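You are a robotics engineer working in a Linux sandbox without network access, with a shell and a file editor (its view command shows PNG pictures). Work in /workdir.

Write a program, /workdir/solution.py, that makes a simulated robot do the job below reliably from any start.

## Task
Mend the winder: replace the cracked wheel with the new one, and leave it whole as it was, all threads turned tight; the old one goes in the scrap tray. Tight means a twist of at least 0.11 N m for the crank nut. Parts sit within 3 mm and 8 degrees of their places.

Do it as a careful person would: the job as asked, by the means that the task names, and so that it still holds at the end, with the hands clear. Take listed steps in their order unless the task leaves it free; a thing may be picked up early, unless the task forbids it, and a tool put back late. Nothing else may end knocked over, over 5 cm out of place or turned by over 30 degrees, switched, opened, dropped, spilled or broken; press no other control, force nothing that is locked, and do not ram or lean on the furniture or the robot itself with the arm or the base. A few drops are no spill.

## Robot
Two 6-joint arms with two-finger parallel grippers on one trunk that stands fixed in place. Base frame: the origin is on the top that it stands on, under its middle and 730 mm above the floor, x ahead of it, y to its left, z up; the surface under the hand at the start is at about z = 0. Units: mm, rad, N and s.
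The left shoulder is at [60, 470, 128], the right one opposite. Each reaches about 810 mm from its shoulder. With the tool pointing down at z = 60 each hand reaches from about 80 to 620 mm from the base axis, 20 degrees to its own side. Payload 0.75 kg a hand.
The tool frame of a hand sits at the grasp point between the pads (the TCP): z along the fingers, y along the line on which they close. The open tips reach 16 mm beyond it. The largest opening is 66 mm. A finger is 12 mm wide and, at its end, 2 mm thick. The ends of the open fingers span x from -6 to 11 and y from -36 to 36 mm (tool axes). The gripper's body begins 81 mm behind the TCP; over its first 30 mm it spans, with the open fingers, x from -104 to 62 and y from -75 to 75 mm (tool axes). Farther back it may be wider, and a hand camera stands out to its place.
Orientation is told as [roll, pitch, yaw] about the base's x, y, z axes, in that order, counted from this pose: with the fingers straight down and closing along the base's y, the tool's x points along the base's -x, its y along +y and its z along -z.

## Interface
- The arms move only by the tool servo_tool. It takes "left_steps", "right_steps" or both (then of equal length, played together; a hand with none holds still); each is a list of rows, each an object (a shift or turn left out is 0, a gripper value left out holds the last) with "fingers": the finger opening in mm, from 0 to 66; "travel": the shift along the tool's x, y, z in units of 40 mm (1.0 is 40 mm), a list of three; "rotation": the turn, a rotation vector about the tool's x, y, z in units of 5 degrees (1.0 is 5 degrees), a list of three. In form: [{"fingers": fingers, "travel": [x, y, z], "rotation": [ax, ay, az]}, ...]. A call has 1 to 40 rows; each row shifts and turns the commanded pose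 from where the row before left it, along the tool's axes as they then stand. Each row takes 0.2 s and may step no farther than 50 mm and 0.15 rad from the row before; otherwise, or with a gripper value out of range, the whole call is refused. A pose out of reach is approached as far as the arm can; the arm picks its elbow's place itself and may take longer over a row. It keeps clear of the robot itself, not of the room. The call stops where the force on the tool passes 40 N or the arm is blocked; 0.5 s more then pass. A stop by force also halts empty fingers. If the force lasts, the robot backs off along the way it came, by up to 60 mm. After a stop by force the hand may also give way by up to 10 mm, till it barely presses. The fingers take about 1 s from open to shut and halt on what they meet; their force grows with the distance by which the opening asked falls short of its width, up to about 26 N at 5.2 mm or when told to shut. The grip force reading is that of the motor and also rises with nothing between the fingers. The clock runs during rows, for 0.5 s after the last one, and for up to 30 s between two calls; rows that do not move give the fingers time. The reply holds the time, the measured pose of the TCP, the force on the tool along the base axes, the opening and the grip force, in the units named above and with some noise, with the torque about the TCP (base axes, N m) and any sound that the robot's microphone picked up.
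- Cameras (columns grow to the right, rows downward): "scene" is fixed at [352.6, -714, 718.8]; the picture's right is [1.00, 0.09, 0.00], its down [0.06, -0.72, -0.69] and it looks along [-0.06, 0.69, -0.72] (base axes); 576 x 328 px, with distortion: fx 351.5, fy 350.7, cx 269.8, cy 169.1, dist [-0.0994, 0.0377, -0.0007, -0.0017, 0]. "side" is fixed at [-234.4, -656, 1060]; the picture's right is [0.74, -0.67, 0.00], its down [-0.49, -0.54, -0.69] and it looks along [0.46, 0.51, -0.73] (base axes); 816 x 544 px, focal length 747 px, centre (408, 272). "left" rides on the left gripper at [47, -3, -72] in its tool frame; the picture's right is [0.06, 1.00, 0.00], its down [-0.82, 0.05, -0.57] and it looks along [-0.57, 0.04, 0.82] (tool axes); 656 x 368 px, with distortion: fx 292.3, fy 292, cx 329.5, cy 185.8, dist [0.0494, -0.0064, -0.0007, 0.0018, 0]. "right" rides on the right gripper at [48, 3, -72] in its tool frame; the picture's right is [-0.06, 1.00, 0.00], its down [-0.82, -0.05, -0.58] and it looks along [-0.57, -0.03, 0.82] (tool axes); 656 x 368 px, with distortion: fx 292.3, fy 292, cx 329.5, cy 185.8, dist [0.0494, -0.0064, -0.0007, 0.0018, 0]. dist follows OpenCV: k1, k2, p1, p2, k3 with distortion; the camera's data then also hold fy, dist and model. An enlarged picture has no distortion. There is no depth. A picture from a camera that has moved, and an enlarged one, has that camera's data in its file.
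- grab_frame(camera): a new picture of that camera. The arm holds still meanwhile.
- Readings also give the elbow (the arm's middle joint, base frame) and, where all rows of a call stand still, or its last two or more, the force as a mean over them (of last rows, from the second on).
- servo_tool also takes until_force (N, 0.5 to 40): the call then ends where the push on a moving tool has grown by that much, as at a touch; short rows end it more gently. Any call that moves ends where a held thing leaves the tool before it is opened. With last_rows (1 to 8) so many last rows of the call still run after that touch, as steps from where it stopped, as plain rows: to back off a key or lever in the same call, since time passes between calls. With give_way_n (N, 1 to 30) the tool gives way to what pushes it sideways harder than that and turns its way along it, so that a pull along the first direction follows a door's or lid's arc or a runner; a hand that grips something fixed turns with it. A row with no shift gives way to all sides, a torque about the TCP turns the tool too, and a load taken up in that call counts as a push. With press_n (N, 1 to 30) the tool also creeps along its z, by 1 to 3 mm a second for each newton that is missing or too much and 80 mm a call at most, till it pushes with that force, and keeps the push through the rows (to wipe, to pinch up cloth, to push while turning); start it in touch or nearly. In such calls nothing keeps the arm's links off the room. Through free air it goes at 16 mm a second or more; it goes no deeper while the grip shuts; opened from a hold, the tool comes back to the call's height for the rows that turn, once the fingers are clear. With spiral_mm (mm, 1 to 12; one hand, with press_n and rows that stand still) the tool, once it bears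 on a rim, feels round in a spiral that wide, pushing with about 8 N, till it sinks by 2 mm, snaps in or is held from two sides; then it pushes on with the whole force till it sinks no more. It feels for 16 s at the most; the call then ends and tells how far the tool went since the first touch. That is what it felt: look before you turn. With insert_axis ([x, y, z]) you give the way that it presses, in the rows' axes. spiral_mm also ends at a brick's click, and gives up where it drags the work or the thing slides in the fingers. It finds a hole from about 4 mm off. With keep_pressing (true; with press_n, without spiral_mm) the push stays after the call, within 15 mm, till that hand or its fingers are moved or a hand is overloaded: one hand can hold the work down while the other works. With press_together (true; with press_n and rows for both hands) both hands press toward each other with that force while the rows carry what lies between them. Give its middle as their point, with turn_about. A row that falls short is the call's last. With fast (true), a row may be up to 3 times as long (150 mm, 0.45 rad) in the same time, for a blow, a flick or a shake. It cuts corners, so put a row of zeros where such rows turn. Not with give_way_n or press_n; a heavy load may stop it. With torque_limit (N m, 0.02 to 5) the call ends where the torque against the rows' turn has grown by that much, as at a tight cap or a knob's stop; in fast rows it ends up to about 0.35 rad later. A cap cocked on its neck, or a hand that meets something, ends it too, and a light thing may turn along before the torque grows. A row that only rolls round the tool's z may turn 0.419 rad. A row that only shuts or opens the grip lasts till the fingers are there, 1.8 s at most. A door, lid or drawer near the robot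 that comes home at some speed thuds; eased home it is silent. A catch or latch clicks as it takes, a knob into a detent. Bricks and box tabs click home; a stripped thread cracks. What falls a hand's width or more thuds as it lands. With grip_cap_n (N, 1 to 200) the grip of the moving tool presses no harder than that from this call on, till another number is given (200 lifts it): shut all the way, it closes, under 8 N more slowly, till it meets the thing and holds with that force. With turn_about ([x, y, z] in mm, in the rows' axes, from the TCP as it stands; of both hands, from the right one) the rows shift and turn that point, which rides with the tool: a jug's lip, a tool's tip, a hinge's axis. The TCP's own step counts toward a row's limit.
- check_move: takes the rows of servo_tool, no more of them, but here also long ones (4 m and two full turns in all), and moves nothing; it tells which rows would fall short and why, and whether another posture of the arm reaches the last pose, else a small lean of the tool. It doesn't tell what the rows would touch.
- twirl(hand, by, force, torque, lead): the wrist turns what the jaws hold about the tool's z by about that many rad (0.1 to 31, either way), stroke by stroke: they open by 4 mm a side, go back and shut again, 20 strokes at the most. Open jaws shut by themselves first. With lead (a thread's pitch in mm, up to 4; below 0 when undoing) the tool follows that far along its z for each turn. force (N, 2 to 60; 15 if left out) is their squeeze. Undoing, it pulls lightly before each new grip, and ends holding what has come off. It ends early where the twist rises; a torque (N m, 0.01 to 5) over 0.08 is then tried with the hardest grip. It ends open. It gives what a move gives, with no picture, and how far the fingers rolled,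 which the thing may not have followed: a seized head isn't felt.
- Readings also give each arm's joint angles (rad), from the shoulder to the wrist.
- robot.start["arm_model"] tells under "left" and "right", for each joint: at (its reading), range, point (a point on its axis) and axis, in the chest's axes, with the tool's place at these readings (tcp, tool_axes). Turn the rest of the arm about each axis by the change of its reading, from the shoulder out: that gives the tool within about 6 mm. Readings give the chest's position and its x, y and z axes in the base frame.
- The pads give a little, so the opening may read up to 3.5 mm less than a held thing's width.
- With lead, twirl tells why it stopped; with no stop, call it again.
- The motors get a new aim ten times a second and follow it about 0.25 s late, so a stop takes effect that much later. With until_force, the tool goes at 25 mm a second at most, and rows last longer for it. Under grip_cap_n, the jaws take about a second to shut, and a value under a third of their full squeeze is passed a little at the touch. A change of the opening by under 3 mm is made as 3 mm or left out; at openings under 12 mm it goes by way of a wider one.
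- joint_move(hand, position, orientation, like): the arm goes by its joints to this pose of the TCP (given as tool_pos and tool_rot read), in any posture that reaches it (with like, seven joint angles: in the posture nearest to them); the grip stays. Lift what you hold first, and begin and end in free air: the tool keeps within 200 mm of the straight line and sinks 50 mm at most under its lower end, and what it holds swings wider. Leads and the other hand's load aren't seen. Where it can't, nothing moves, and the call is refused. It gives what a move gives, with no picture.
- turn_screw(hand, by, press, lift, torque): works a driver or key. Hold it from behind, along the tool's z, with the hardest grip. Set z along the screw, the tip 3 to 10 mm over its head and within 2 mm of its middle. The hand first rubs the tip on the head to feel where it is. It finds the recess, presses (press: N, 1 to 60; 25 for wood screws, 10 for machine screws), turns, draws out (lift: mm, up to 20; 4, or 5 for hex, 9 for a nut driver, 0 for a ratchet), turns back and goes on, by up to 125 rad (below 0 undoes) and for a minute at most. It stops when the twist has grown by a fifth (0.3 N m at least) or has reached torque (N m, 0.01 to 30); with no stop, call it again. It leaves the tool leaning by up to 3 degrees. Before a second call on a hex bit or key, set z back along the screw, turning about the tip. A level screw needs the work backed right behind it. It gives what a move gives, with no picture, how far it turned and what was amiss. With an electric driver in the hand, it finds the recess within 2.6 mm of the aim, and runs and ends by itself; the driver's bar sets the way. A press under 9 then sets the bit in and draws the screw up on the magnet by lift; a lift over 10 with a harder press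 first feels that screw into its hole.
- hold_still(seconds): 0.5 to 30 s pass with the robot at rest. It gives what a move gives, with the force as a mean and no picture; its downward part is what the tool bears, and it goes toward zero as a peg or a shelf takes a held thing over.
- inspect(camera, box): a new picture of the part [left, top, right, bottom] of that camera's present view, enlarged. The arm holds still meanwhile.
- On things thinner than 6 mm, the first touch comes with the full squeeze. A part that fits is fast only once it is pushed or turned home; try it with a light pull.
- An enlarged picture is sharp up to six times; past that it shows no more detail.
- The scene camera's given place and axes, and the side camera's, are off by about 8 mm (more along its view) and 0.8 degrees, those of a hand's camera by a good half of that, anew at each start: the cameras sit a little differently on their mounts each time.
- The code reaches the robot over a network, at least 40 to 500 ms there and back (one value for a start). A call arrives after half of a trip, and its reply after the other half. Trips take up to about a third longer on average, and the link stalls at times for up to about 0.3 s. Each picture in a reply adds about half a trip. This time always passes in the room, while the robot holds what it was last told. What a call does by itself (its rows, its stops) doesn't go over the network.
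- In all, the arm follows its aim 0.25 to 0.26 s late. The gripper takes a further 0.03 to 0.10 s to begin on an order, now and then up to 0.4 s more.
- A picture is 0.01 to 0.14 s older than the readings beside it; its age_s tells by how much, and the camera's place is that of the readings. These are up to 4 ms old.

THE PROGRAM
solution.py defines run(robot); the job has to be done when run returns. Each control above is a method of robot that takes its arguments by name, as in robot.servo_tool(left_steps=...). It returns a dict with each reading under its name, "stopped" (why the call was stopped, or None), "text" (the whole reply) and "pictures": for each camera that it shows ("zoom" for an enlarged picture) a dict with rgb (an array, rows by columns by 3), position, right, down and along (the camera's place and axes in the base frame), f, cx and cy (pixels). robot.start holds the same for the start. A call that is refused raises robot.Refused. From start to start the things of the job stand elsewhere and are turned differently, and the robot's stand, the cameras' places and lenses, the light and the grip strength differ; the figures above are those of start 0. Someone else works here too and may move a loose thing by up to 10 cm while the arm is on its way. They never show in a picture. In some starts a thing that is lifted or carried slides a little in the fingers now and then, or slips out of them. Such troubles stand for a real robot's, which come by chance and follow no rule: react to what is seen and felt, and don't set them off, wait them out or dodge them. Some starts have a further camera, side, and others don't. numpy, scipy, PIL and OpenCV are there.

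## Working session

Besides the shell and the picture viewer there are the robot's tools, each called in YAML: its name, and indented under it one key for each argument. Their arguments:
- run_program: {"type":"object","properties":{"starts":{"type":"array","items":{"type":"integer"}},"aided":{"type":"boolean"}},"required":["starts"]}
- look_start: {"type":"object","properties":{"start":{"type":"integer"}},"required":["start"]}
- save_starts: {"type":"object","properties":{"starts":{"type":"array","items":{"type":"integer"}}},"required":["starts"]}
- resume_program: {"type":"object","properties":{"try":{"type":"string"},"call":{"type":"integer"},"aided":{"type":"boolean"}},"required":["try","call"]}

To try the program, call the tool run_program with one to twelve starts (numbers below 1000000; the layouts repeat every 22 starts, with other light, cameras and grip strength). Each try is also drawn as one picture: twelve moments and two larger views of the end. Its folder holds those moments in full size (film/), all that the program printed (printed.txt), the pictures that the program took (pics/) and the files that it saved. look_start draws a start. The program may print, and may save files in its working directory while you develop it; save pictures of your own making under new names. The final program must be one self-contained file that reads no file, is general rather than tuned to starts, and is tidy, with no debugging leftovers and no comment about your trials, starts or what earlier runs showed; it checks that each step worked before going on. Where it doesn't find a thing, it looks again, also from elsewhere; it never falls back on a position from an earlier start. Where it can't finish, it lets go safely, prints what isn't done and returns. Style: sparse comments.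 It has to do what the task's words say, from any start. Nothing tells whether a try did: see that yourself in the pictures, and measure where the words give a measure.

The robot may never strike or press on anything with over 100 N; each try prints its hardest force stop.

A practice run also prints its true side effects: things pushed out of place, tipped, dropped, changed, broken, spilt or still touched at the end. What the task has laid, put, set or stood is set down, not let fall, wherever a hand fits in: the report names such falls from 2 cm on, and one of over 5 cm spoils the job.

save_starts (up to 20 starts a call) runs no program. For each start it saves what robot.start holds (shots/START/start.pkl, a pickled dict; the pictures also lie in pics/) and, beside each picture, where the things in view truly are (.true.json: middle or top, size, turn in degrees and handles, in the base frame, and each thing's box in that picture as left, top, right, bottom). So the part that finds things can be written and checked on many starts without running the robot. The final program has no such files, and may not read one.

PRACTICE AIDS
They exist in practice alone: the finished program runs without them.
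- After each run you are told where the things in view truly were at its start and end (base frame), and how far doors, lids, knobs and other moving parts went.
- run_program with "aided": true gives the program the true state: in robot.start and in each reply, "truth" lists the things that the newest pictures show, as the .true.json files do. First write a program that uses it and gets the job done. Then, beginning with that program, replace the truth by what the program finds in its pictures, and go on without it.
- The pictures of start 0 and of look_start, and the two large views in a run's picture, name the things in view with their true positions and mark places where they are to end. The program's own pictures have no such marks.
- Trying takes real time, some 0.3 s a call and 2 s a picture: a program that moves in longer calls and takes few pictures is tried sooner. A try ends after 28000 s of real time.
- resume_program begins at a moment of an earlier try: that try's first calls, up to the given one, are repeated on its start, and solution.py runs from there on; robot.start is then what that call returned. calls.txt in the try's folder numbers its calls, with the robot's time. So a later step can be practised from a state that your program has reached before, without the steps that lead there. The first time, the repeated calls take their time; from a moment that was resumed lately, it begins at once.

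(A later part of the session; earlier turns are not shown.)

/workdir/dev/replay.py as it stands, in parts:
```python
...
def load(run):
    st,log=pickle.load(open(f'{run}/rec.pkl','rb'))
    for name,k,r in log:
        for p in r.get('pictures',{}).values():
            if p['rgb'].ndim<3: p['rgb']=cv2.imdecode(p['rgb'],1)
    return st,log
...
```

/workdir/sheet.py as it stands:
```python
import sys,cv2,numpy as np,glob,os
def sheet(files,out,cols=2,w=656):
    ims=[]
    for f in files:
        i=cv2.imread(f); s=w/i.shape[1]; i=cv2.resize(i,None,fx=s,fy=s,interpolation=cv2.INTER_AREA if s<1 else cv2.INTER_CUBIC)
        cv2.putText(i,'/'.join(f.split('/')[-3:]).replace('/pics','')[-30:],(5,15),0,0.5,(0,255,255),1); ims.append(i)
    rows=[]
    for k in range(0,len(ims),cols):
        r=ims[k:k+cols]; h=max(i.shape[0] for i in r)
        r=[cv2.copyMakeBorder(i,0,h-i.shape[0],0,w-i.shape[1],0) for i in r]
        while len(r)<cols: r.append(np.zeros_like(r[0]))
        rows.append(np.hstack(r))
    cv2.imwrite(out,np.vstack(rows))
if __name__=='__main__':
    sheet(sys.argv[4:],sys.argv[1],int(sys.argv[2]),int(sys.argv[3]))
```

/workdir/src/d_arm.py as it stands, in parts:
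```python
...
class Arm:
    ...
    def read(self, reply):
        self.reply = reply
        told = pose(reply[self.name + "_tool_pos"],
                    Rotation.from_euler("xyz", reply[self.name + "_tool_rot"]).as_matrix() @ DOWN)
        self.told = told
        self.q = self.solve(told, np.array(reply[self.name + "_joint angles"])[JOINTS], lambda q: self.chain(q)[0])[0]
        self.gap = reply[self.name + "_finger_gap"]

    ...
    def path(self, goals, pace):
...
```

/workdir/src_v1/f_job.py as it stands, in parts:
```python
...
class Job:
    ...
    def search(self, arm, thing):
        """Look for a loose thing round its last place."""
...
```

```bash
cd /workdir; grep -nE "Could not|heard|left the tool|=====" runs/035_start122/printed.txt | cut -c1-200 | head -40; n=$(grep -n "===== tighten" runs/035_start122/printed.txt | head -1 | cut -d: -f1); sed -n "$((n-12)),$((n+135))p" runs/035_start122/printed.txt | grep -vE "settled|see nut" | cut -c1-150
```

```text
1:[0 0s] ===== find the winder
12:[10 19s] ===== take the nut off
51:   [65] servo_tool > stopped in row 5 (left hand): the held thing left the tool; the commanded pose is now the measured one stopped in row 5 (left hand): the held thing left the tool; the commanded
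52:Could not take the nut off at this go: the nut slipped out of the fingers.
53:[67 124s] ===== get back the part that fell
66:[87 158s] ===== take the crank off
80:[106 194s] ===== take the cracked wheel off
86:   [114] servo_tool > stopped in row 10 (left hand): the held thing left the tool; the commanded pose is now the measured one stopped in row 10 (left hand): the held thing left the tool; the comman
87:Could not take the cracked wheel off at this go: the cracked wheel slipped out of the fingers.
88:[116 208s] ===== get back the part that fell
101:[133 245s] ===== put the cracked wheel in the tray
131:[178 323s] ===== fit the new wheel
162:[217 382s] ===== fit the crank
183:[246 417s] ===== start the nut on its thread
198:Could not start the nut on its thread at this go: the nut is not on the stud.
199:[273 457s] ===== get back the part that fell
208:Could not get back the part that fell at this go: the nut slipped out of the fingers.
209:[285 479s] ===== get back the part that fell
219:[299 492s] ===== tighten the nut
226:Could not tighten the nut at this go: the nut is not on the stud.
227:[312 509s] ===== get back the part that fell
231:[316 518s] ===== tighten the nut
299:Could not tighten the nut at this go: the nut is not on the stud.
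300:[394 631s] ===== get back the part that fell
304:[398 639s] ===== tighten the nut
311:Could not tighten the nut at this go: the nut is not on the stud.
312:[410 655s] ===== get back the part that fell
316:[414 664s] ===== tighten the nut
720:Could not tighten the nut at this go: the nut does not get tight.
724:[815 1126s] ===== tighten the nut
1151:Could not tighten the nut at this go: the nut does not get tight.
[282 474s] pick [-0.81  0.04 -0.81 -0.    0.   -0.  ]
Could not get back the part that fell at this go: the nut slipped out of the fingers.
[285 479s] ===== get back the part that fell
[288 482s] candidates [[0.56, 376.91, 56.73, 0.0], [0.24, 379.41, 79.23, 0.0], [0.05, 379.41, 121.73, 0.0]]
[291 485s] candidates [[0.5, 371.91, 31.73, 0.0], [0.14, 394.41, 31.73, 0.0], [0.08, 379.41, 99.23, 0.0]]
[294 488s] candidates [[0.04, 439.41, -15.77, 0.0], [0.02, 439.41, 6.73, 0.0], [0.02, 336.91, 26.73, 0.0]]
[296 490s] candidates [[0.22, 411.91, 74.23, 0.0], [0.03, 409.41, 129.23, 0.0], [0.02, 431.91, 119.23, 0.0]]
[298 492s] candidates [[0.62, 364.41, 64.23, 0.0], [0.11, 364.41, 86.73, 0.0], [0.05, 364.41, 129.23, 0.0]]
[299 492s]     nut [376.2 100.7  79.2] yaw -0.3 tip [28.8 18.1] | tool [436.3 135.7 173.2] yaw -89.9 tip [ 0.2 -0.1]
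[299 492s] ===== tighten the nut
[302 497s] see winder: n 172 share 0.99 d [0.9 0.  0.7] [-0.1 -0.1 -0. ] sd [0.1 0.2 0.2] [0.2 0.2 0.1]
[302 497s]     winder [377.6  96.9   0. ] yaw 0.4 tip [0. 0.] | tool [374.7  94.7 132.6] yaw -89.8 tip [ 0.4 -0.3]
Could not tighten the nut at this go: the nut is not on the stud.
[312 509s] ===== get back the part that fell
[315 518s] candidates [[0.57, 377.63, 59.41, 0.0], [0.27, 377.63, 81.91, 0.0], [0.04, 377.63, 126.91, 0.0]]
[316 518s]     nut [377.2 101.1  74. ] yaw 0.0 tip [-0.3  0.7] | tool [379.2 132.5 175.6] yaw -89.8 tip [-0.2  0.1]
[316 518s] ===== tighten the nut
[319 522s] see winder: n 169 share 0.98 d [-0.2 -0.3  0.4] [-0. -0. -0.] sd [0.1 0.2 0.2] [0.2 0.2 0.1]
[319 522s]     winder [377.4  96.5   0. ] yaw 0.4 tip [0. 0.] | tool [376.7  96.1 135. ] yaw -89.9 tip [-0.   0.2]
[325 530s]     nut [377.8  95.6  73.2] yaw 0.4 tip [0. 0.] | tool [377.2  97.9  95.1] yaw 94.8 tip [ 0.1 -0.2]
[326 531s] grip [ 0.   0.9 20.1] yaw 93.4 tip [-0.2  0.3]
[330 540s]     nut [377.9  95.6  72.6] yaw 0.4 tip [-0.  0.] | tool [378.7  96.6  93.3] yaw 94.1 tip [-0.4  0.4]
[331 541s] grip [ 0.4  0.8 20.8] yaw 93.3 tip [-0.3  0.4]
[335 550s]     nut [377.6  94.7  71.3] yaw 0.4 tip [0. 0.] | tool [379.2  97.6  93.5] yaw 94.3 tip [-0.3  0.3]
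[336 552s] grip [ 0.8  0.7 19.6] yaw 93.1 tip [-0.6  0.8]
[341 561s]     nut [379.4  93.9  70.6] yaw 0.4 tip [0. 0.] | tool [379.2  96.3  91.2] yaw 94.9 tip [-0.6  0.9]
[342 563s] grip [ 0.  -0.2 21.8] yaw 93.2 tip [0.  0.2]
[346 572s]     nut [377.6  93.2  70.1] yaw 0.4 tip [0. 0.] | tool [379.9  93.7  92.2] yaw 94.1 tip [-0.   0.4]
[347 574s] grip [-0.9  0.2 18.4] yaw 93.2 tip [0.  0.1]
[350 580s] twist -1.56 -0.016 23.2
[351 581s] twist -1.62 0.055 23.2
[352 582s] twist -1.84 0.015 23.2
[353 583s] twist -2.06 0.056 23.2
[354 584s] twist -2.28 0.0 23.2
[355 585s] twist -2.5 -0.021 23.2
[356 586s] twist -2.72 0.018 23.2
[358 590s]     nut [376.9  93.7  69.3] yaw 0.4 tip [0. 0.] | tool [378.1  93.6  89.2] yaw 93.7 tip [-0.2  0.3]
[359 591s] grip [ 1.  -0.1 19.9] yaw 92.9 tip [-0.2  0.3]
[361 594s] twist 2.41 -0.042 23.9
[362 595s] twist 2.34 0.011 23.9
[363 596s] twist 2.12 -0.04 23.9
[364 597s] twist 1.9 0.007 23.9
[365 598s] twist 1.68 -0.014 23.9
[366 599s] twist 1.46 -0.028 23.9
[367 600s] twist 1.24 0.011 23.9
[368 601s] twist 1.02 0.042 23.9
[369 602s] twist 0.8 -0.003 23.9
[370 603s] twist 0.58 -0.005 23.9
[371 604s] twist 0.36 0.064 23.9
[372 605s] twist 0.29 0.029 23.9
[373 606s] twist 0.22 0.041 23.9
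[374 607s] twist 0.15 0.019 23.9
[375 608s] twist 0.08 0.001 23.9
[376 610s] twist 0.01 -0.017 23.9
[377 610s] twist -0.06 0.049 23.9
[378 612s] twist -0.28 -0.007 23.9
[379 612s] twist -0.49 0.025 23.9
[380 614s] twist -0.72 -0.018 23.9
[381 615s] twist -0.94 -0.025 23.9
[382 616s] twist -1.16 -0.018 23.9
[383 617s] twist -1.38 0.025 23.9
[384 618s] twist -1.6 -0.006 23.9
[385 619s] twist -1.82 -0.02 23.9
[386 620s] twist -2.04 0.03 23.9
[387 621s] twist -2.26 -0.047 23.9
[388 622s] twist -2.48 -0.032 23.9
[389 623s] twist -2.7 -0.038 23.9
Could not tighten the nut at this go: the nut is not on the stud.
[394 631s] ===== get back the part that fell
[397 639s] candidates [[0.55, 379.41, 58.66, 0.0], [0.22, 379.41, 81.16, 0.0], [0.05, 381.91, 126.16, 0.0]]
[398 639s]     nut [377.  100.2  75.4] yaw -0.0 tip [-0.4 -0.1] | tool [375.7 129.9 175.7] yaw -90.2 tip [ 0.1 -0.3]
[398 639s] ===== tighten the nut
[401 644s] see winder: n 174 share 0.98 d [ 0.3 -2.9  0.6] [-0.1 -0.2  0.6] sd [0.1 0.2 0.2] [0.2 0.1 0.1]
[401 644s]     winder [377.2  95.5   0. ] yaw 1.1 tip [0. 0.] | tool [376.1  97.7 136.2] yaw -89.5 tip [-0.   0.1]
Could not tighten the nut at this go: the nut is not on the stud.
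[410 655s] ===== get back the part that fell
[413 664s] candidates [[0.58, 377.2, 57.95, 0.0], [0.27, 377.2, 80.45, 0.0], [0.04, 379.7, 125.45, 0.0]]
[414 664s]     nut [376.3  96.6  67.8] yaw -0.0 tip [ 0.3 -2. ] | tool [377.1 130.6 175.2] yaw -89.7 tip [0.1 0. ]
[414 664s] ===== tighten the nut
[417 668s] see winder: n 172 share 0.99 d [ 0.1 -0.1  0.2] [-0.  -0.1  0. ] sd [0.1 0.2 0.2] [0.2 0.1 0.1]
[417 668s]     winder [376.8  95.3   0. ] yaw 1.1 tip [0. 0.] | tool [376.3  93.3 137. ] yaw -89.2 tip [ 0.1 -0.2]
[422 675s]     nut [376.7  95.6  67.4] yaw 1.1 tip [-0.  0.] | tool [376.3  95.9  90. ] yaw 93.8 tip [-0.1 -0. ]
[423 676s] grip [-0.7 -0.  19. ] yaw 92.1 tip [-0.2  0.3]
[425 679s] twist 2.41 -0.026 24.7
[426 680s] twist 2.34 -0.039 24.7
[427 681s] twist 2.12 0.01 24.7
[428 682s] twist 1.9 -0.032 24.7
[429 683s] twist 1.68 -0.024 24.7
[430 684s] twist 1.46 0.001 24.7
[431 686s] twist 1.24 -0.028 24.7
[432 687s] twist 1.02 -0.03 24.7
[433 688s] twist 0.79 -0.036 24.7
[434 689s] twist 0.59 -0.043 24.7
[435 690s] twist 0.36 -0.058 24.7
[436 691s] twist 0.14 0.016 24.7
[437 692s] twist -0.08 -0.04 24.7
[438 693s] twist -0.29 -0.013 24.7
[439 694s] twist -0.52 0.036 24.7
[440 695s] twist -0.74 -0.084 24.7
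[441 696s] twist -0.96 -0.048 24.7
[442 697s] twist -1.18 -0.014 24.7
[443 698s] twist -1.4 -0.031 24.7
[444 699s] twist -1.62 -0.036 24.7
[445 700s] twist -1.84 -0.043 24.7
[446 702s] twist -2.06 0.003 24.7
[447 702s] twist -2.28 -0.018 24.7
[448 704s] twist -2.5 -0.025 24.7
[449 705s] twist -2.72 -0.021 24.7
[451 708s]     nut [377.3  94.9  66.9] yaw 1.1 tip [-0.  0.] | tool [376.1  95.7  86.9] yaw 94.0 tip [-0.2  0.3]
[452 710s] grip [-0.8  0.5 20.1] yaw 91.9 tip [-0.3  0.5]
[454 712s] twist 2.41 0.02 23.6
```

```bash
cd /workdir && for s in 120 121 123 124 125 126 127 128 129 130 131; do echo "== $s"; grep -E "Could not|heard|left the tool" runs/035_start$s/printed.txt | cut -c1-200 | head -8; done; n=$(grep -n "===== take the crank" runs/035_start120/printed.txt | head -1 | cut -d: -f1); sed -n "$n,$((n+26))p" runs/035_start120/printed.txt | cut -c1-200
```

```text
== 120
   [80] servo_tool > stopped in row 9 (left hand): the held thing left the tool; the commanded pose is now the measured one stopped in row 9 (left hand): the held thing left the tool; the commanded po
Could not take the crank off at this go: the crank slipped out of the fingers.
Could not get back the part that fell at this go: the crank was not found.
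Could not get back the part that fell at this go: the crank was not found.
Could not get back the part that fell at this go: the crank was not found.
Could not get back the part that fell at this go: the crank was not found.
Could not get back the part that fell at this go: the crank was not found.
== 121
== 123
   [203] servo_tool > stopped in row 4 (left hand): the held thing left the tool; the commanded pose is now the measured one stopped in row 4 (left hand): the held thing left the tool; the commanded p
Could not start the nut on its thread at this go: the nut slipped out of the fingers.
== 124
== 125
   [206] servo_tool > stopped in row 6 (right hand): the held thing left the tool; the commanded pose is now the measured one stopped in row 6 (right hand): the held thing left the tool; the commanded
Could not start the nut on its thread at this go: the nut slipped out of the fingers.
== 126
Could not fit the new wheel at this go: the winder is not where it stood.
== 127
== 128
== 129
== 130
   [200] servo_tool > stopped in row 6 (left hand): the held thing left the tool; the commanded pose is now the measured one stopped in row 6 (left hand): the held thing left the tool; the commanded p
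Could not start the nut on its thread at this go: the nut slipped out of the fingers.
== 131
   [101] servo_tool > stopped in row 6 (right hand): the held thing left the tool; the commanded pose is now the measured one stopped in row 6 (right hand): the held thing left the tool; the commanded
Could not take the cracked wheel off at this go: the cracked wheel slipped out of the fingers.
   [123] servo_tool > stopped in row 6 (right hand): the held thing left the tool; the commanded pose is now the measured one stopped in row 6 (right hand): the held thing left the tool; the commanded
Could not put the cracked wheel in the tray at this go: the cracked wheel slipped out of the fingers.
   [195] servo_tool > stopped in row 5 (left hand): the held thing left the tool; the commanded pose is now the measured one stopped in row 5 (left hand): the held thing left the tool; the commanded p
Could not fit the crank at this go: the crank slipped out of the fingers.
[68 134s] ===== take the crank off
[71 138s] see winder: n 167 share 0.93 d [-1.3  0.3 -0. ] [ 0.1  0.1 -0.1] sd [0.1 0.1 0.2] [0.1 0.1 0.1]
[71 138s]     winder [319.9  39.5   0. ] yaw -0.2 tip [ 0. -0.] | tool [302.   40.8 175.7] yaw 0.2 tip [ 0.3 -0.6]
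[72 138s] see crank: n 86 share 0.99 d [ 0.4  0.3 -0.1] [-0.2 -0.2  1.1] sd [0.2 0.1 0.5] [0.5 0.5 0.3]
[72 138s]     crank [319.9  39.6  57.9] yaw 0.8 tip [-0.1  0.2] | tool [301.6  40.6 175.7] yaw 0.1 tip [ 0.3 -0.6]
[75 145s] see crank: n 104 share 0.95 d [0.1 0.2 0.4] [-2.2 -0.  -0.9] sd [0.1 0.1 0.4] [0.4 0.4 0.1]
[75 145s]     crank [320.   39.8  58.3] yaw -0.1 tip [-0.2  2.3] | tool [321.2  49.8 125.6] yaw 91.2 tip [-0.3 -0. ]
[77 148s] settled in 2 [-1.   0.6 -1.3] [3. 4. 2.]
[78 150s] settled in 1 [-0.3 -0.6 -0.4] [ 3.  4. -5.]
[78 150s] pick [-0.64 -0.29 -0.44  0.    0.   -0.01]
   [80] servo_tool > stopped in row 9 (left hand): the held thing left the tool; the commanded pose is now the measured one stopped in row 9 (left hand): the held thing left the tool; the commanded po
Could not take the crank off at this go: the crank slipped out of the fingers.
[82 156s] ===== get back the part that fell
[85 165s] candidates [[0.75, 372.33, -106.99, 0.0], [0.75, 372.33, -66.99, -3.14], [0.75, 329.83, -16.99, -1.57]]
[86 165s] see crank: n 11 share 0.16 d [ 3.9  0.8 -1.1] [-0.4  0.5 -1.3] sd [3.4 7.5 0.9] [0.5 3.3 4.2]
[87 165s] see crank: n 12 share 0.17 d [-3.2 -0.7 -0.1] [ 0.1 -0.2  0.1] sd [1.3 5.7 3.2] [3.1 3.  1.4]
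[88 165s] see crank: n 15 share 0.13 d [-8.9  5.1 -0.2] [-0.4 -4.3  1. ] sd [2.5 1.4 2.2] [2.9 0.8 3. ]
[90 172s] candidates [[0.69, 372.33, 93.01, 1.57], [0.69, 264.83, 93.01, -1.57], [0.65, 307.33, 95.51, 1.75]]
[91 172s] see crank: n 44 share 0.43 d [-8.5  2.5  0.7] [-0.2  0.  -0. ] sd [1.5 1.  3.3] [2.1 2.9 0.9]
[92 172s] see crank: n 44 share 0.43 d [8.6 3.6 0.8] [-0.3 -0.1 -0.1] sd [1.4 0.9 3.2] [2.  2.9 0.9]
[93 172s] see crank: n 44 share 0.43 d [5.2 7.  0.4] [ 0.1 -0.9 -9.9] sd [1.4 0.9 3.2] [2.1 2.9 0.9]
[95 180s] candidates [[0.88, 374.83, -21.99, -3.14], [0.83, 374.83, -64.49, 0.0], [0.83, 267.33, -69.49, 0.0]]
[96 180s] see crank: n 30 share 0.37 d [ 2.4 -3.9 -0.6] [ 0.  -0.1 -0.2] sd [1.2 1.1 3.3] [3.3 1.7 1.2]
[97 180s] see crank: n 28 share 0.40 d [ 2.3 -0.8 -1.2] [-0.4  0.  -0.1] sd [1.  3.6 2.7] [3.2 3.3 1.2]
[98 180s] see crank: n 28 share 0.44 d [-1.4 -0.4 -0.1] [ 0.   0.  -0.2] sd [1.  4.5 3.4] [3.4 3.  0.9]
[100 187s] candidates [[1.05, 377.33, 30.51, 1.4], [0.93, 347.33, 35.51, -1.75], [0.87, 374.83, 53.01, -3.14]]
[101 187s] see crank: n 18 share 0.22 d [ 6.9  5.1 -2.6] [1.8 0.5 0.3] sd [2.5 1.6 0.9] [0.5 2.5 3.3]
```

```bash
cd /workdir && ls runs/035_start120/pics | head -60 | tr '\n' ' '; echo; sed -n 183,232p runs/035_start122/printed.txt | cut -c1-220; ls runs/035_start122/ov | sed -n 40,75p | tr '\n' ' '
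```

```text
000_left.json 000_left.png 000_right.json 000_right.png 000_scene.json 000_scene.png 000_side.json 000_side.png 004_zoom.json 004_zoom.png 008_zoom.json 008_zoom.png 010_left.json 010_left.png 013_left.json 013_left.png 017_left.json 017_left.png 024_zoom.json 024_zoom.png 030_zoom.json 030_zoom.png 036_zoom.json 036_zoom.png 046_zoom.json 046_zoom.png 052_zoom.json 052_zoom.png 058_zoom.json 058_zoom.png 063_zoom.json 063_zoom.png 069_zoom.json 069_zoom.png 082_zoom.json 082_zoom.png 091_left.json 091_left.png 092_zoom.json 092_zoom.png 096_zoom.json 096_zoom.png 108_left.json 108_left.png 109_zoom.json 109_zoom.png 110_zoom.json 110_zoom.png 111_zoom.json 111_zoom.png 113_left.json 113_left.png 114_zoom.json 114_zoom.png 115_zoom.json 115_zoom.png 117_zoom.json 117_zoom.png 119_left.json 119_left.png 
[246 417s] ===== start the nut on its thread
[249 426s] see nut: n 77 share 0.80 d [-1.7 -1.2 -0.7] [0.2 0.  4.2] sd [0.1 0.5 1.2] [0.3 0.3 3. ]
[249 426s]     nut [228.7 149.   -0.2] yaw 4.3 tip [-0. -0.] | tool [231.4 150.4  72.5] yaw -90.1 tip [-0.3  0.3]
[250 428s] settled in 1 [ 1.1 -0.3 -2.3] [ 8.  3. -2.]
[251 430s] settled in 1 [-0.7 -0.6  0.7] [-0.  1. -0.]
[251 430s] pick [ 0.56  0.74  0.7  -0.    0.   -0.  ]
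[255 436s] see winder: n 139 share 0.99 d [ 0.7 -0.6  0.6] [-0.1  0.  -0.1] sd [0.1 0.2 0.2] [0.2 0.2 0.1]
[255 436s]     winder [377.   96.3   0. ] yaw 0.3 tip [0. 0.] | tool [355.3  96.5 123.4] yaw -89.4 tip [ 0.2 -0.3]
[258 440s] see held nut: n 57 share 0.70 d [-0.4 -1.4 -1.9] [ 0.2 -0.1 -0. ] sd [0.1 0.3 0.3] [0.5 0.4 0.1]
[258 440s]     grip [ 0.3  1.9 20.6] yaw -90.1 tip [-0.1  0.3]
[266 449s] settled in 8 [-0.6  1.  -0.2] [-0.  2. -1.]
[267 450s] slip [-1.1  0.   2.4] yaw -0.4 tip [0.3 0.2] wanted 3.2 [0.7, -1.0, 0.1]
[268 452s] slip [-1.2 -0.3  0.2] yaw -0.1 tip [0.2 0.1] wanted -1.5 [-0.9, 1.7, 6.0]
[270 453s] see nut: n 24 share 0.25 d [-0.1 -2.2 -0.8] [-0.   0.  -0.1] sd [0.1 0.2 0.4] [0.3 0.2 0.9]
[271 453s] see nut: n 42 share 0.44 d [ 0.6 -3.2 -0.6] [-0.  0. -0.] sd [0.1 0.2 0.3] [0.3 0.2 0.9]
Could not start the nut on its thread at this go: the nut is not on the stud.
[273 457s] ===== get back the part that fell
[276 466s] candidates [[0.56, 377.0, 61.28, 0.0], [0.2, 379.5, 83.78, 0.0], [0.04, 379.5, 126.28, 0.0]]
[277 466s] see nut: n 66 share 0.69 d [-0.4  5.8 -1. ] [0.3 0.4 0. ] sd [0.3 0.7 0.9] [1.  1.1 5.8]
[277 466s]     nut [376.6 101.6  74.4] yaw -0.0 tip [ 0.4 -0.2] | tool [376.8 131.3 173.7] yaw -90.0 tip [ 0.1 -0. ]
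[280 470s] see nut: n 59 share 0.61 d [ 0.1 -1.  -0.6] [ 1.4 -1.2 -0. ] sd [0.2 0.4 0.6] [1.  1.1 5.8]
[280 470s]     nut [376.7 100.8  73.9] yaw -0.0 tip [-0.8 -1.6] | tool [375.3 100.8 144.4] yaw -90.3 tip [-0.1 -0. ]
[281 473s] settled in 1 [ 0.7  0.9 -0.8] [3. 2. 0.]
[282 474s] settled in 1 [-0.   0.8 -0.8] [-0.  1. -0.]
[282 474s] pick [-0.81  0.04 -0.81 -0.    0.   -0.  ]
Could not get back the part that fell at this go: the nut slipped out of the fingers.
[285 479s] ===== get back the part that fell
[288 482s] candidates [[0.56, 376.91, 56.73, 0.0], [0.24, 379.41, 79.23, 0.0], [0.05, 379.41, 121.73, 0.0]]
[289 482s] see nut: n 57 share 0.59 d [-0.7  5.5 -0.4] [-0.1  0.1  0. ] sd [0.3 0.7 0.9] [1.  1.1 5.8]
[291 485s] candidates [[0.5, 371.91, 31.73, 0.0], [0.14, 394.41, 31.73, 0.0], [0.08, 379.41, 99.23, 0.0]]
[292 485s] see nut: n 51 share 0.53 d [ 3.1 -4.   0.4] [-1.8  2.2  0.1] sd [0.3 1.7 1.5] [0.8 1.4 5.8]
[294 488s] candidates [[0.04, 439.41, -15.77, 0.0], [0.02, 439.41, 6.73, 0.0], [0.02, 336.91, 26.73, 0.0]]
[296 490s] candidates [[0.22, 411.91, 74.23, 0.0], [0.03, 409.41, 129.23, 0.0], [0.02, 431.91, 119.23, 0.0]]
[298 492s] candidates [[0.62, 364.41, 64.23, 0.0], [0.11, 364.41, 86.73, 0.0], [0.05, 364.41, 129.23, 0.0]]
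[299 492s] see nut: n 48 share 0.76 d [-10.2   0.1  -1.5] [ 1.3 -0.1 -0.1] sd [0.6 0.6 1.1] [2.3 1.9 5.8]
[299 492s]     nut [376.2 100.7  79.2] yaw -0.3 tip [28.8 18.1] | tool [436.3 135.7 173.2] yaw -89.9 tip [ 0.2 -0.1]
[299 492s] ===== tighten the nut
[302 497s] see winder: n 172 share 0.99 d [0.9 0.  0.7] [-0.1 -0.1 -0. ] sd [0.1 0.2 0.2] [0.2 0.2 0.1]
[302 497s]     winder [377.6  96.9   0. ] yaw 0.4 tip [0. 0.] | tool [374.7  94.7 132.6] yaw -89.8 tip [ 0.4 -0.3]
[305 502s] settled in 1 [ 0.1 -0.6  1.2] [ 1.  5. -2.]
[307 504s] settled in 2 [ 0.2 -0.2  0.1] [2. 2. 3.]
[309 505s] see nut: n 26 share 0.27 d [ 1.5 -1.4  0.9] [-0.1 -0.1  0. ] sd [0.1 0.2 0.3] [0.3 0.3 0.9]
[310 505s] see nut: n 26 share 0.27 d [ 1.5 -1.3  0.8] [-0.1 -0.1  0. ] sd [0.1 0.2 0.3] [0.3 0.3 0.9]
Could not tighten the nut at this go: the nut is not on the stud.
[312 509s] ===== get back the part that fell
[315 518s] candidates [[0.57, 377.63, 59.41, 0.0], [0.27, 377.63, 81.91, 0.0], [0.04, 377.63, 126.91, 0.0]]
[316 518s] see nut: n 61 share 0.64 d [-0.5  4.7 -1.5] [-0.6 -0.3  0. ] sd [0.2 0.6 0.8] [1.  1.1 5.8]
[316 518s]     nut [377.2 101.1  74. ] yaw 0.0 tip [-0.3  0.7] | tool [379.2 132.5 175.6] yaw -89.8 tip [-0.2  0.1]
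[316 518s] ===== tighten the nut
[319 522s] see winder: n 169 share 0.98 d [-0.2 -0.3  0.4] [-0. -0. -0.] sd [0.1 0.2 0.2] [0.2 0.2 0.1]
173_held_cracked_wheel.jpg 178_cracked_wheel.jpg 182_new_wheel.jpg 185_new_wheel.jpg 186_new_wheel.jpg 189_new_wheel.jpg 190_new_wheel.jpg 198_winder.jpg 200_held_new_wheel.jpg 217_new_wheel.jpg 219_winder.jpg 223_crank.jpg 229_winder.jpg 230_held_crank.jpg 246_crank.jpg 249_nut.jpg 255_winder.jpg 258_held_nut.jpg 270_nut.jpg 271_nut.jpg 277_nut.jpg 280_nut.jpg 289_nut.jpg 292_nut.jpg 299_nut.jpg 302_winder.jpg 309_nut.jpg 310_nut.jpg 316_nut.jpg 319_winder.jpg 325_nut.jpg 330_nut.jpg 335_nut.jpg 340_nut.jpg 341_nut.jpg 346_nut.jpg 
```

View /workdir/runs/035_start120/film.png

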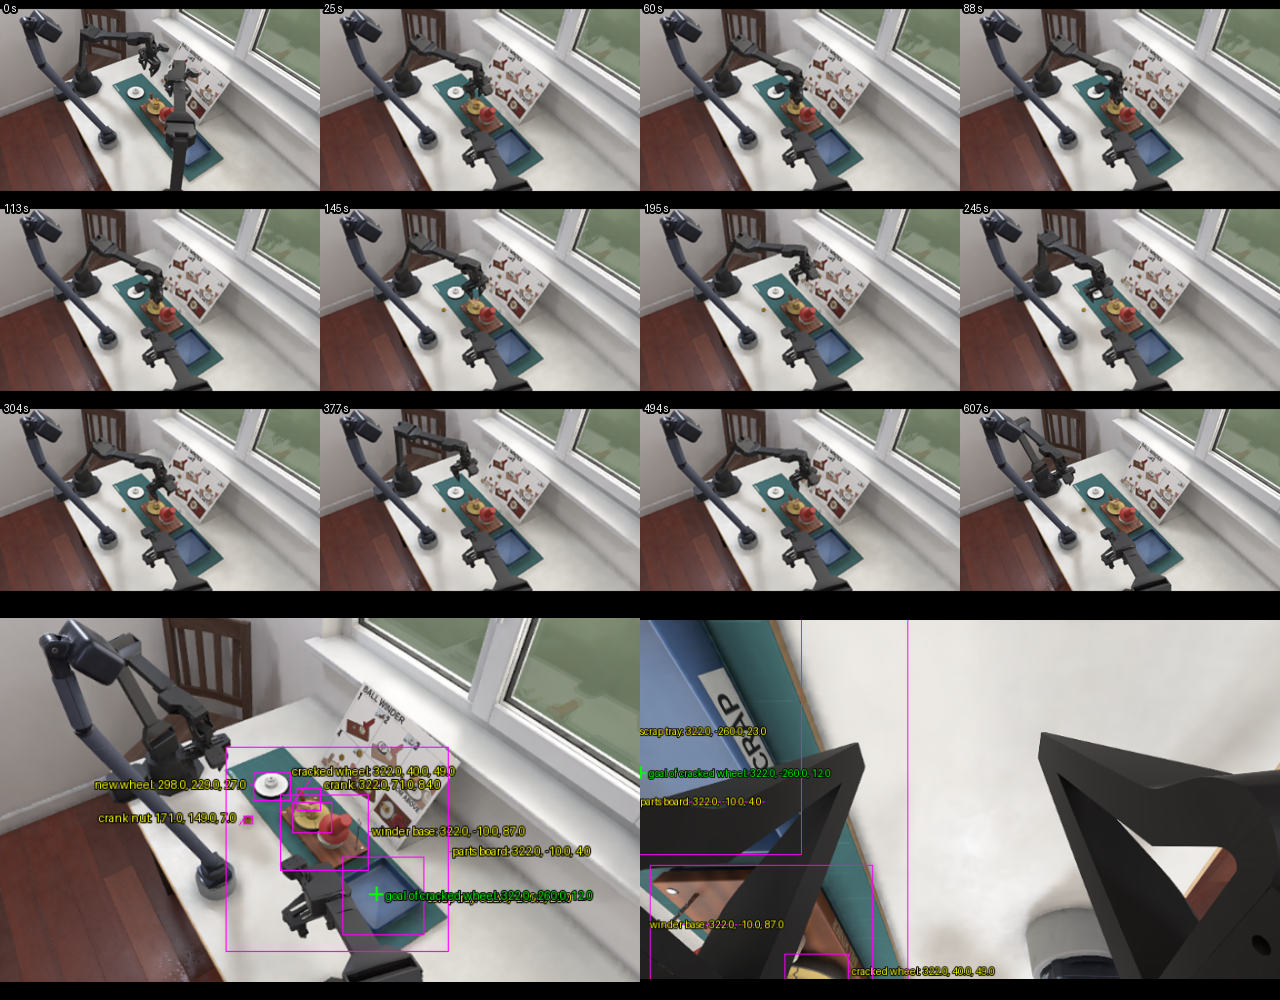

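```bash
cd /workdir && python3 sheet.py /tmp/a.png 3 520 runs/035_start120/pics/108_left.png runs/035_start120/pics/119_left.png runs/035_start120/pics/096_zoom.png runs/035_start122/ov/258_held_nut.jpg runs/035_start122/ov/270_nut.jpg runs/035_start122/ov/277_nut.jpg runs/035_start122/ov/280_nut.jpg runs/035_start122/ov/309_nut.jpg runs/035_start122/ov/325_nut.jpg runs/035_start122/ov/358_nut.jpg runs/035_start122/ov/422_nut.jpg runs/035_start122/ov/1214_nut.jpg
```

```text
(no output)
```

View /tmp/a.png

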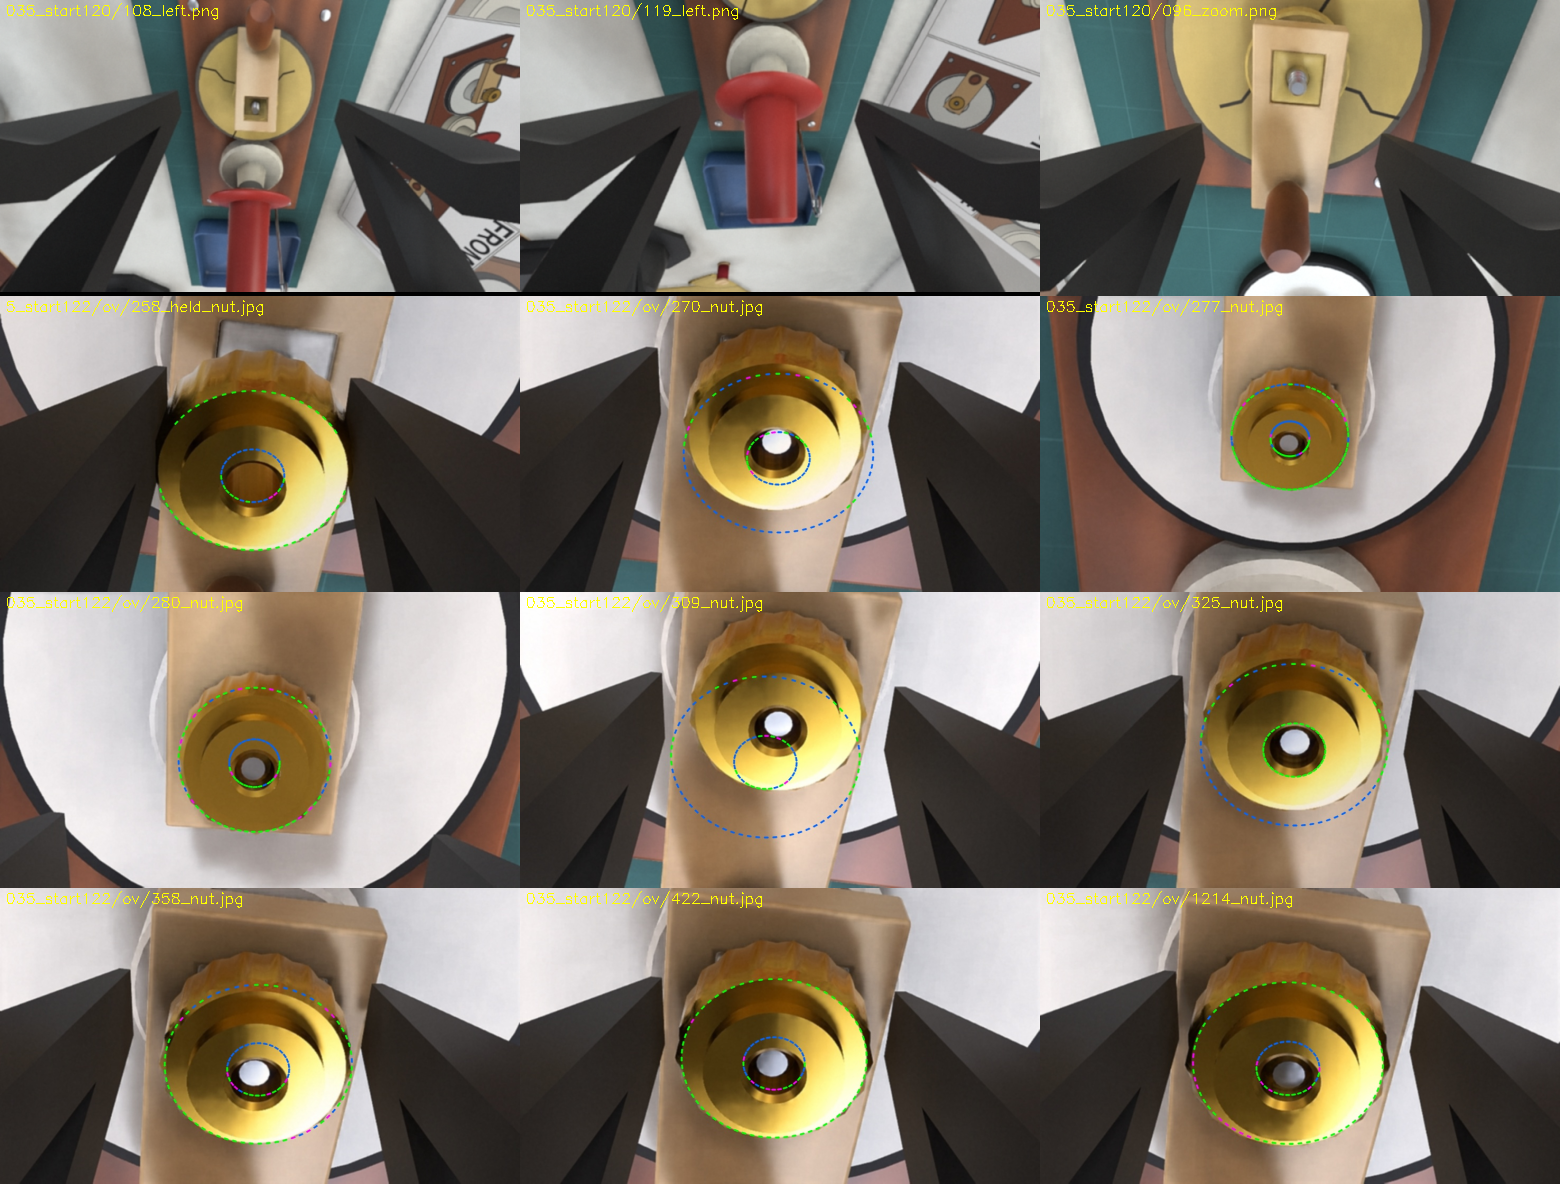

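```bash
cd /workdir && cat > dev/t31.py <<'EOF'
import pickle,sys,numpy as np,re
r=sys.argv[1]
first,log=pickle.load(open(r+'/rec.pkl','rb'))
txt=open(r+'/printed.txt').read().split('\n')
import os
if os.path.exists(r+'/log.txt'): txt=open(r+'/log.txt').read().split('\n')
ok=[l for l in log if 'refused' not in l[2]]
for i,(name,k,rep) in enumerate(ok):
    if rep.get('stopped') and 'left the tool' in rep['stopped']:
        a='left' if 'left_steps' in k else 'right'
        prev=[x[2] for x in ok[:i] if a+'_tool_pos' in x[2]][-1]
        print(r[-3:],i+1,a,'from',prev[a+'_tool_pos'],'to',rep[a+'_tool_pos'],'gap',prev[a+'_finger_gap'],rep[a+'_finger_gap'],rep['stopped'][:18],'of',len(k[a+'_steps']),'dt',round(rep['clock']-prev['clock'],1),'thud' if 'thud' in rep['text'] else '')
        j=[n for n,l in enumerate(txt) if l.startswith(f'   [{i+1}] ')][0]
        print('     ',txt[j+1][-60:])
        for l in txt[j:]:
            m=re.search(r'\]     (nut|crank|cracked wheel|new wheel) (.*)\| tool',l)
            if m: print('      ->',m.group(1),m.group(2)); break
EOF
for s in 120 122 123 125 130 131; do timeout 200 python3 dev/t31.py runs/035_start$s; done; timeout 100 python3 dev/t31.py runs/032_start111; grep -B6 -A8 "Could not" runs/035_start126/printed.txt | cut -c1-200
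```

```text
120 80 left from [320.0, 49.3, 75.0] to [319.4, 49.7, 102.9] gap 31.0 0.0 stopped in row 9 ( of 9 dt 2.5 
       crank off at this go: the crank slipped out of the fingers.
      -> crank [316.5  35.3  59.5] yaw -6.8 tip [-2.9  0.3] 
122 65 left from [368.1, 92.1, 112.2] to [319.6, 108.9, 145.0] gap 23.2 0.0 stopped in row 5 ( of 16 dt 2.4 
       the nut off at this go: the nut slipped out of the fingers.
      -> nut [334.3 110.9  41.3] yaw 0.0 tip [-0.5 -0.8] 
122 114 left from [369.6, 93.0, 63.9] to [369.3, 92.6, 101.0] gap 39.1 0.0 stopped in row 10  of 15 dt 2.4 
      ff at this go: the cracked wheel slipped out of the fingers.
      -> cracked wheel [375.4  96.3  30.1] yaw -0.0 tip [-0.3  0. ] 
123 203 left from [222.0, 143.4, 38.3] to [229.9, 144.4, 92.1] gap 24.4 0.0 stopped in row 4 ( of 11 dt 1.7 
      n its thread at this go: the nut slipped out of the fingers.
      -> nut [214.6 150.8   0.1] yaw 0.0 tip [ 0. -0.] 
125 206 right from [224.4, -148.4, 21.0] to [223.7, -149.6, 38.3] gap 23.0 0.0 stopped in row 6 ( of 6 dt 1.9 
      n its thread at this go: the nut slipped out of the fingers.
      -> nut [ 216.3 -151.7    0.3] yaw -0.0 tip [0. 0.] 
130 200 left from [181.2, 152.4, 22.4] to [181.1, 153.2, 43.4] gap 24.8 0.0 stopped in row 6 ( of 6 dt 1.8 
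      n its thread at this go: the nut slipped out of the fingers.
      -> nut [190.2 151.2   0. ] yaw 0.0 tip [-0. -0.] 
131 101 right from [203.5, -11.8, 31.4] to [203.0, -12.2, 49.7] gap 39.0 24.4 stopped in row 6 ( of 6 dt 2.2 
      ff at this go: the cracked wheel slipped out of the fingers.
      -> cracked wheel [196.   -9.8  -0. ] yaw -0.0 tip [0.1 0. ] 
131 123 right from [202.6, -12.8, 32.2] to [202.1, -13.3, 52.3] gap 38.6 24.3 stopped in row 6 ( of 6 dt 2.0 
      ay at this go: the cracked wheel slipped out of the fingers.
      -> cracked wheel [195.3 -10.3  -0. ] yaw -0.0 tip [ 0. -0.] 
131 195 left from [209.5, 235.6, 17.6] to [210.1, 235.1, 38.0] gap 31.0 0.0 stopped in row 5 ( of 6 dt 1.5 
       the crank at this go: the crank slipped out of the fingers.
      -> crank [199.5 227.2   0. ] yaw -17.1 tip [-0. -0.] 
111 89 left from [271.6, 5.2, 106.3] to [131.7, 304.7, 117.5] gap 30.8 0.0 stopped in row 17  of 21 dt 4.2 thud
       crank off at this go: the crank slipped out of the fingers.
      -> crank [169.  289.3   7.8] yaw 160.3 tip [-13.9  -0.2] 
[133 258s] boss -18.0 3.0324250425498143
[135 262s] settled in 2 [-1.  -0.1 -0.8] [-3.  4. -0.]
[139 266s] settled in 4 [ 0.2 -0.2 -0. ] [-2.  1.  1.]
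[139 266s] pick [-0.14  0.29 -0.01  0.   -0.    0.  ]
[143 274s] see winder: n 8 share 0.17 d [0.5 5.2 0.1] [ 0.1 -0.   0.8] sd [1.6 1.1 1.9] [0.3 0.2 2.8]
[143 274s] see winder: n 12 share 0.28 d [-12.7   6.9  -0.8] [0.1 0.1 5.5] sd [2.1 1.  2.1] [0.3 0.3 0.9]
Could not fit the new wheel at this go: the winder is not where it stood.
[146 281s] see held new wheel: n 96 share 0.99 d [ 0.1  0.3 -0.1] [ 0.1  0.1 -0. ] sd [0.1 0.1 0.1] [0.1 0.1 1.7]
[146 281s]     grip [-0.1  2.1 31.3] yaw 90.0 tip [-0.2 -0. ]
[147 283s] settled in 1 [ 0.4 -0.1 -0.8] [10.  4. -0.]
[148 285s] set down [109.4 309.3   0.7] yaw -30.8 tip [0.3 0.2] 20.0
[154 296s] candidates [[1.05, 322.72, 28.5, 0.1], [1.04, 332.72, -59.0, -3.04], [0.99, 335.22, -81.5, -3.04]]
[154 296s] see winder: n 257 share 0.95 d [-14.2  16.3   0.4] [-0.2  0.   5.5] sd [0.1 0.3 0.4] [0.1 0.1 0.1]
[154 296s]     winder [325.   46.5   0. ] yaw 1.4 tip [0. 0.] | tool [345.2  66.5 207.8] yaw -90.5 tip [ 0.7 -1. ]
[154 296s] ===== fit the new wheel
```

```bash
cd /workdir && grep -E "winder|=====|new wheel|candidates|start" runs/035_start126/printed.txt | sed -n 1,48p | cut -c1-170
```

```text
[0 0s] ===== find the winder
[0 0s] start winder 4.416803 330 30 0.0
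[0 0s] start tray 1.357865 330 -265 0.08726646259971647
[0 0s] start new wheel 2.920479 365 205 0.0
[8 14s] candidates [[1.89, 317.5, 20.0, 0.0], [1.51, 320.0, -2.5, 0.0], [1.46, 317.5, 42.5, 0.0]]
[8 14s] see winder: n 360 share 0.96 d [-15.6  -7.2   5.1] [-3.6  1.7  5. ] sd [0.1 0.2 0.3] [0.2 0.1 0.1]
[8 14s]     winder [325.2  46.   -0. ] yaw 5.0 tip [0. 0.] | tool [338.1  75.3 206.6] yaw -90.4 tip [-0.8 -5. ]
[10 19s] see winder: n 185 share 0.94 d [-3.3  3.5 -0.2] [-0.1  0.3  0. ] sd [0.1 0.1 0.2] [0.1 0.1 0.1]
[10 19s]     winder [324.3  47.4   0. ] yaw 1.2 tip [0. 0.] | tool [300.2  42.7 155.2] yaw 1.7 tip [0.2 0.1]
[10 19s] ===== take the nut off
[13 25s] see winder: n 147 share 0.90 d [-0.1 -0.4 -0.2] [-0.   0.   0.1] sd [0.1 0.2 0.2] [0.2 0.2 0.1]
[13 25s]     winder [324.4  47.3   0. ] yaw 1.2 tip [0. 0.] | tool [323.9  49.4 131.9] yaw -88.8 tip [ 0.2 -0.8]
[72 134s] ===== take the crank off
[75 138s] see winder: n 186 share 0.95 d [-0.1  1.2 -0.1] [ 0.1  0.  -0.1] sd [0.1 0.1 0.2] [0.1 0.1 0.1]
[75 138s]     winder [324.   47.3   0. ] yaw 1.3 tip [ 0. -0.] | tool [305.5  48.2 176.5] yaw 1.7 tip [ 0.5 -0.6]
[89 163s] ===== take the cracked wheel off
[92 173s] candidates [[0.55, 306.16, 29.8, -0.15], [0.47, 308.66, 52.3, -0.15], [0.47, 291.16, -67.7, 2.99]]
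[92 173s] see winder: n 42 share 0.52 d [-15.1 -14.8   0.4] [-1.5  2.7 -5.2] sd [0.6 1.  1.8] [0.6 0.9 0.5]
[92 173s] see winder: n 34 share 0.33 d [-9.1 -3.3 -1.1] [-0.1  0.3  4.1] sd [1.8 1.3 4.3] [1.5 1.7 0.6]
[92 173s] see winder: n 39 share 0.64 d [ 1.8  3.7 -1.4] [0.1 0.5 4. ] sd [0.8 1.3 2.3] [1.5 1.7 0.6]
[92 173s]     winder [311.4  31.5   0. ] yaw -5.0 tip [ 0. -0.] | tool [320.1  11.5 210.3] yaw 89.7 tip [ -6.4 -11.1]
[94 179s] see winder: n 26 share 0.25 d [0.8 2.6 1.6] [-0.4 -0.2  0.3] sd [0.7 0.9 1.2] [0.6 0.9 0.4]
[94 179s] see winder: n 114 share 0.96 d [ 4.6 -8.  -0.9] [-0.9  4.1 -0.2] sd [0.2 0.1 0.3] [0.1 0.2 0.1]
[94 179s]     winder [337.1  29.3   0. ] yaw -4.3 tip [0. 0.] | tool [297.1  38.9 157.2] yaw -3.7 tip [-6.9 -8.1]
[96 185s] candidates [[0.86, 332.5, -260.0, -0.09], [0.75, 332.5, -282.5, -0.09], [0.75, 335.0, -237.5, -0.09]]
[106 204s] ===== put the cracked wheel in the tray
[119 230s] ===== fit the new wheel
[123 238s] candidates [[1.88, 377.5, 220.0, 0.0], [0.89, 370.0, 197.5, 0.0], [0.78, 355.0, 220.0, 0.0]]
[123 238s] see new wheel: n 161 share 0.98 d [ 2.6 -1.1  0.5] [-0.1  0.   0. ] sd [0.1 0.1 0.4] [0.3 0.3 5.8]
[123 238s]     new wheel [379.3 221.6   8.1] yaw 0.0 tip [0. 0.] | tool [363.7 243.8 168.2] yaw -89.9 tip [ 1.  -0.7]
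[126 244s] see new wheel: n 1 share 0.00 d [ 0.5 -0.3  0.1] [-0. -0.  0.] sd [3.  3.7 1.6] [0.3 0.4 5.8]
[129 250s] candidates [[1.53, 311.85, 281.61, 0.0], [0.84, 311.85, 259.11, 0.0], [0.83, 344.35, 64.11, 0.0]]
[129 250s] see new wheel: n 70 share 0.94 d [0.2 6.1 0.8] [-0.1  0.  -0.1] sd [0.3 0.3 0.9] [0.3 0.3 5.8]
[129 250s]     new wheel [314.2 288.4   8.2] yaw -0.0 tip [0.  0.1] | tool [378.  257.1 174.1] yaw -90.1 tip [ 0.1 -0.6]
[132 258s] see new wheel: n 119 share 0.97 d [-0.   0.5 -0.6] [0.2 0.4 0. ] sd [0.1 0.1 0.2] [0.2 0.2 5.8]
[132 258s]     new wheel [314.9 288.4   8.2] yaw -0.0 tip [0.1 0. ] | tool [316.6 288.6  94.7] yaw 90.1 tip [-0.7  0.7]
[133 258s] see new wheel: n 43 share 1.00 d [ 0.1 -0.1 -0.1] [ 0.1  0.1 -1.3] sd [0.1 0.1 0.2] [0.2 0.1 2.7]
[133 258s]     new wheel [315.3 288.3   8.3] yaw -1.3 tip [0.2 0. ] | tool [316.8 288.5  94.8] yaw 90.1 tip [-0.8  0.7]
[143 274s] see winder: n 8 share 0.17 d [0.5 5.2 0.1] [ 0.1 -0.   0.8] sd [1.6 1.1 1.9] [0.3 0.2 2.8]
[143 274s] see winder: n 12 share 0.28 d [-12.7   6.9  -0.8] [0.1 0.1 5.5] sd [2.1 1.  2.1] [0.3 0.3 0.9]
Could not fit the new wheel at this go: the winder is not where it stood.
[146 281s] see held new wheel: n 96 share 0.99 d [ 0.1  0.3 -0.1] [ 0.1  0.1 -0. ] sd [0.1 0.1 0.1] [0.1 0.1 1.7]
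[154 296s] candidates [[1.05, 322.72, 28.5, 0.1], [1.04, 332.72, -59.0, -3.04], [0.99, 335.22, -81.5, -3.04]]
[154 296s] see winder: n 257 share 0.95 d [-14.2  16.3   0.4] [-0.2  0.   5.5] sd [0.1 0.3 0.4] [0.1 0.1 0.1]
[154 296s]     winder [325.   46.5   0. ] yaw 1.4 tip [0. 0.] | tool [345.2  66.5 207.8] yaw -90.5 tip [ 0.7 -1. ]
[154 296s] ===== fit the new wheel
[156 300s] candidates [[1.02, 111.89, 309.27, 0.0], [0.8, -50.61, 309.27, 0.0], [0.63, 161.89, 321.77, 0.0]]
[156 300s] see new wheel: n 166 share 1.00 d [-0.6 -0.2  1. ] [-0.1 -0.1  0. ] sd [0.1 0.2 0.5] [0.3 0.3 5.8]
```

```bash
cd /workdir && ls runs/035_start126/ov | grep -E "^(09|10)" | tr '\n' ' '; python3 sheet.py /tmp/a.png 2 700 runs/035_start126/ov/092_winder.jpg runs/035_start126/ov/094_winder.jpg; for s in 121 123 124 125 127 128 129 130 131; do echo == $s; grep -A7 -E "===== take the cracked" runs/035_start$s/printed.txt | grep -E "see winder|candidates" | cut -c1-150 | head -4; done; grep -E "see mount" runs/035_start126/printed.txt | cut -c1-150
```

```text
092_winder.jpg 094_winder.jpg 099_cracked_wheel.jpg == 121
[81 181s] candidates [[0.75, 322.13, 48.12, -0.02], [0.72, 322.13, 70.62, -0.02], [0.67, 322.13, 93.12, -0.02]]
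[81 181s] see winder: n 102 share 0.89 d [ 2.6 15.   1.7] [ 1.4  0.3 -2.1] sd [0.2 0.4 0.6] [0.3 0.3 0.2]
[83 186s] see winder: n 73 share 0.91 d [-0.2 -1.2  0.2] [-0.5 -0.2  0. ] sd [0.2 0.2 0.3] [0.2 0.2 0.1]
[85 192s] candidates [[0.81, 317.5, -262.5, 0.0], [0.75, 317.5, -240.0, 0.0], [0.7, 317.5, -285.0, -0.09]]
== 123
== 124
== 125
[103 201s] candidates [[0.74, 365.0, -302.5, 0.0], [0.64, 387.5, -302.5, -0.09], [0.62, 365.0, -280.0, 0.0]]
== 127
[99 194s] candidates [[0.81, 325.0, -310.0, 0.0], [0.7, 325.0, -287.5, 0.0], [0.68, 325.0, -332.5, 0.0]]
== 128
[90 176s] candidates [[0.58, 312.59, 47.71, 0.0], [0.54, 312.59, 70.21, 0.0], [0.5, 312.59, 92.71, 0.0]]
[90 176s] see winder: n 74 share 0.68 d [-15.6   0.6   3.3] [0.5 1.9 0.3] sd [0.3 0.6 0.9] [0.5 0.3 0.3]
[92 181s] see winder: n 75 share 0.96 d [-0.8 -1.5 -1.2] [ 0.8  0.5 -0.1] sd [0.3 0.2 0.3] [0.2 0.2 0.1]
[94 186s] candidates [[0.93, 325.0, -252.5, 0.0], [0.81, 325.0, -275.0, 0.0], [0.8, 325.0, -230.0, 0.0]]
== 129
== 130
== 131
[3 6s] see mount: n 93 share 1.00 d [ 2.5 -2.  -2.3] [ 0. -0. -0.] sd [0.  0.1 0.1] [0.1 0.1 0.1]
[6 11s] see mount: n 81 share 0.84 d [-1.6  3.1  1.3] [-0.1 -0.   0.1] sd [0.1 0.1 0.1] [0.1 0.1 0.1]
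```

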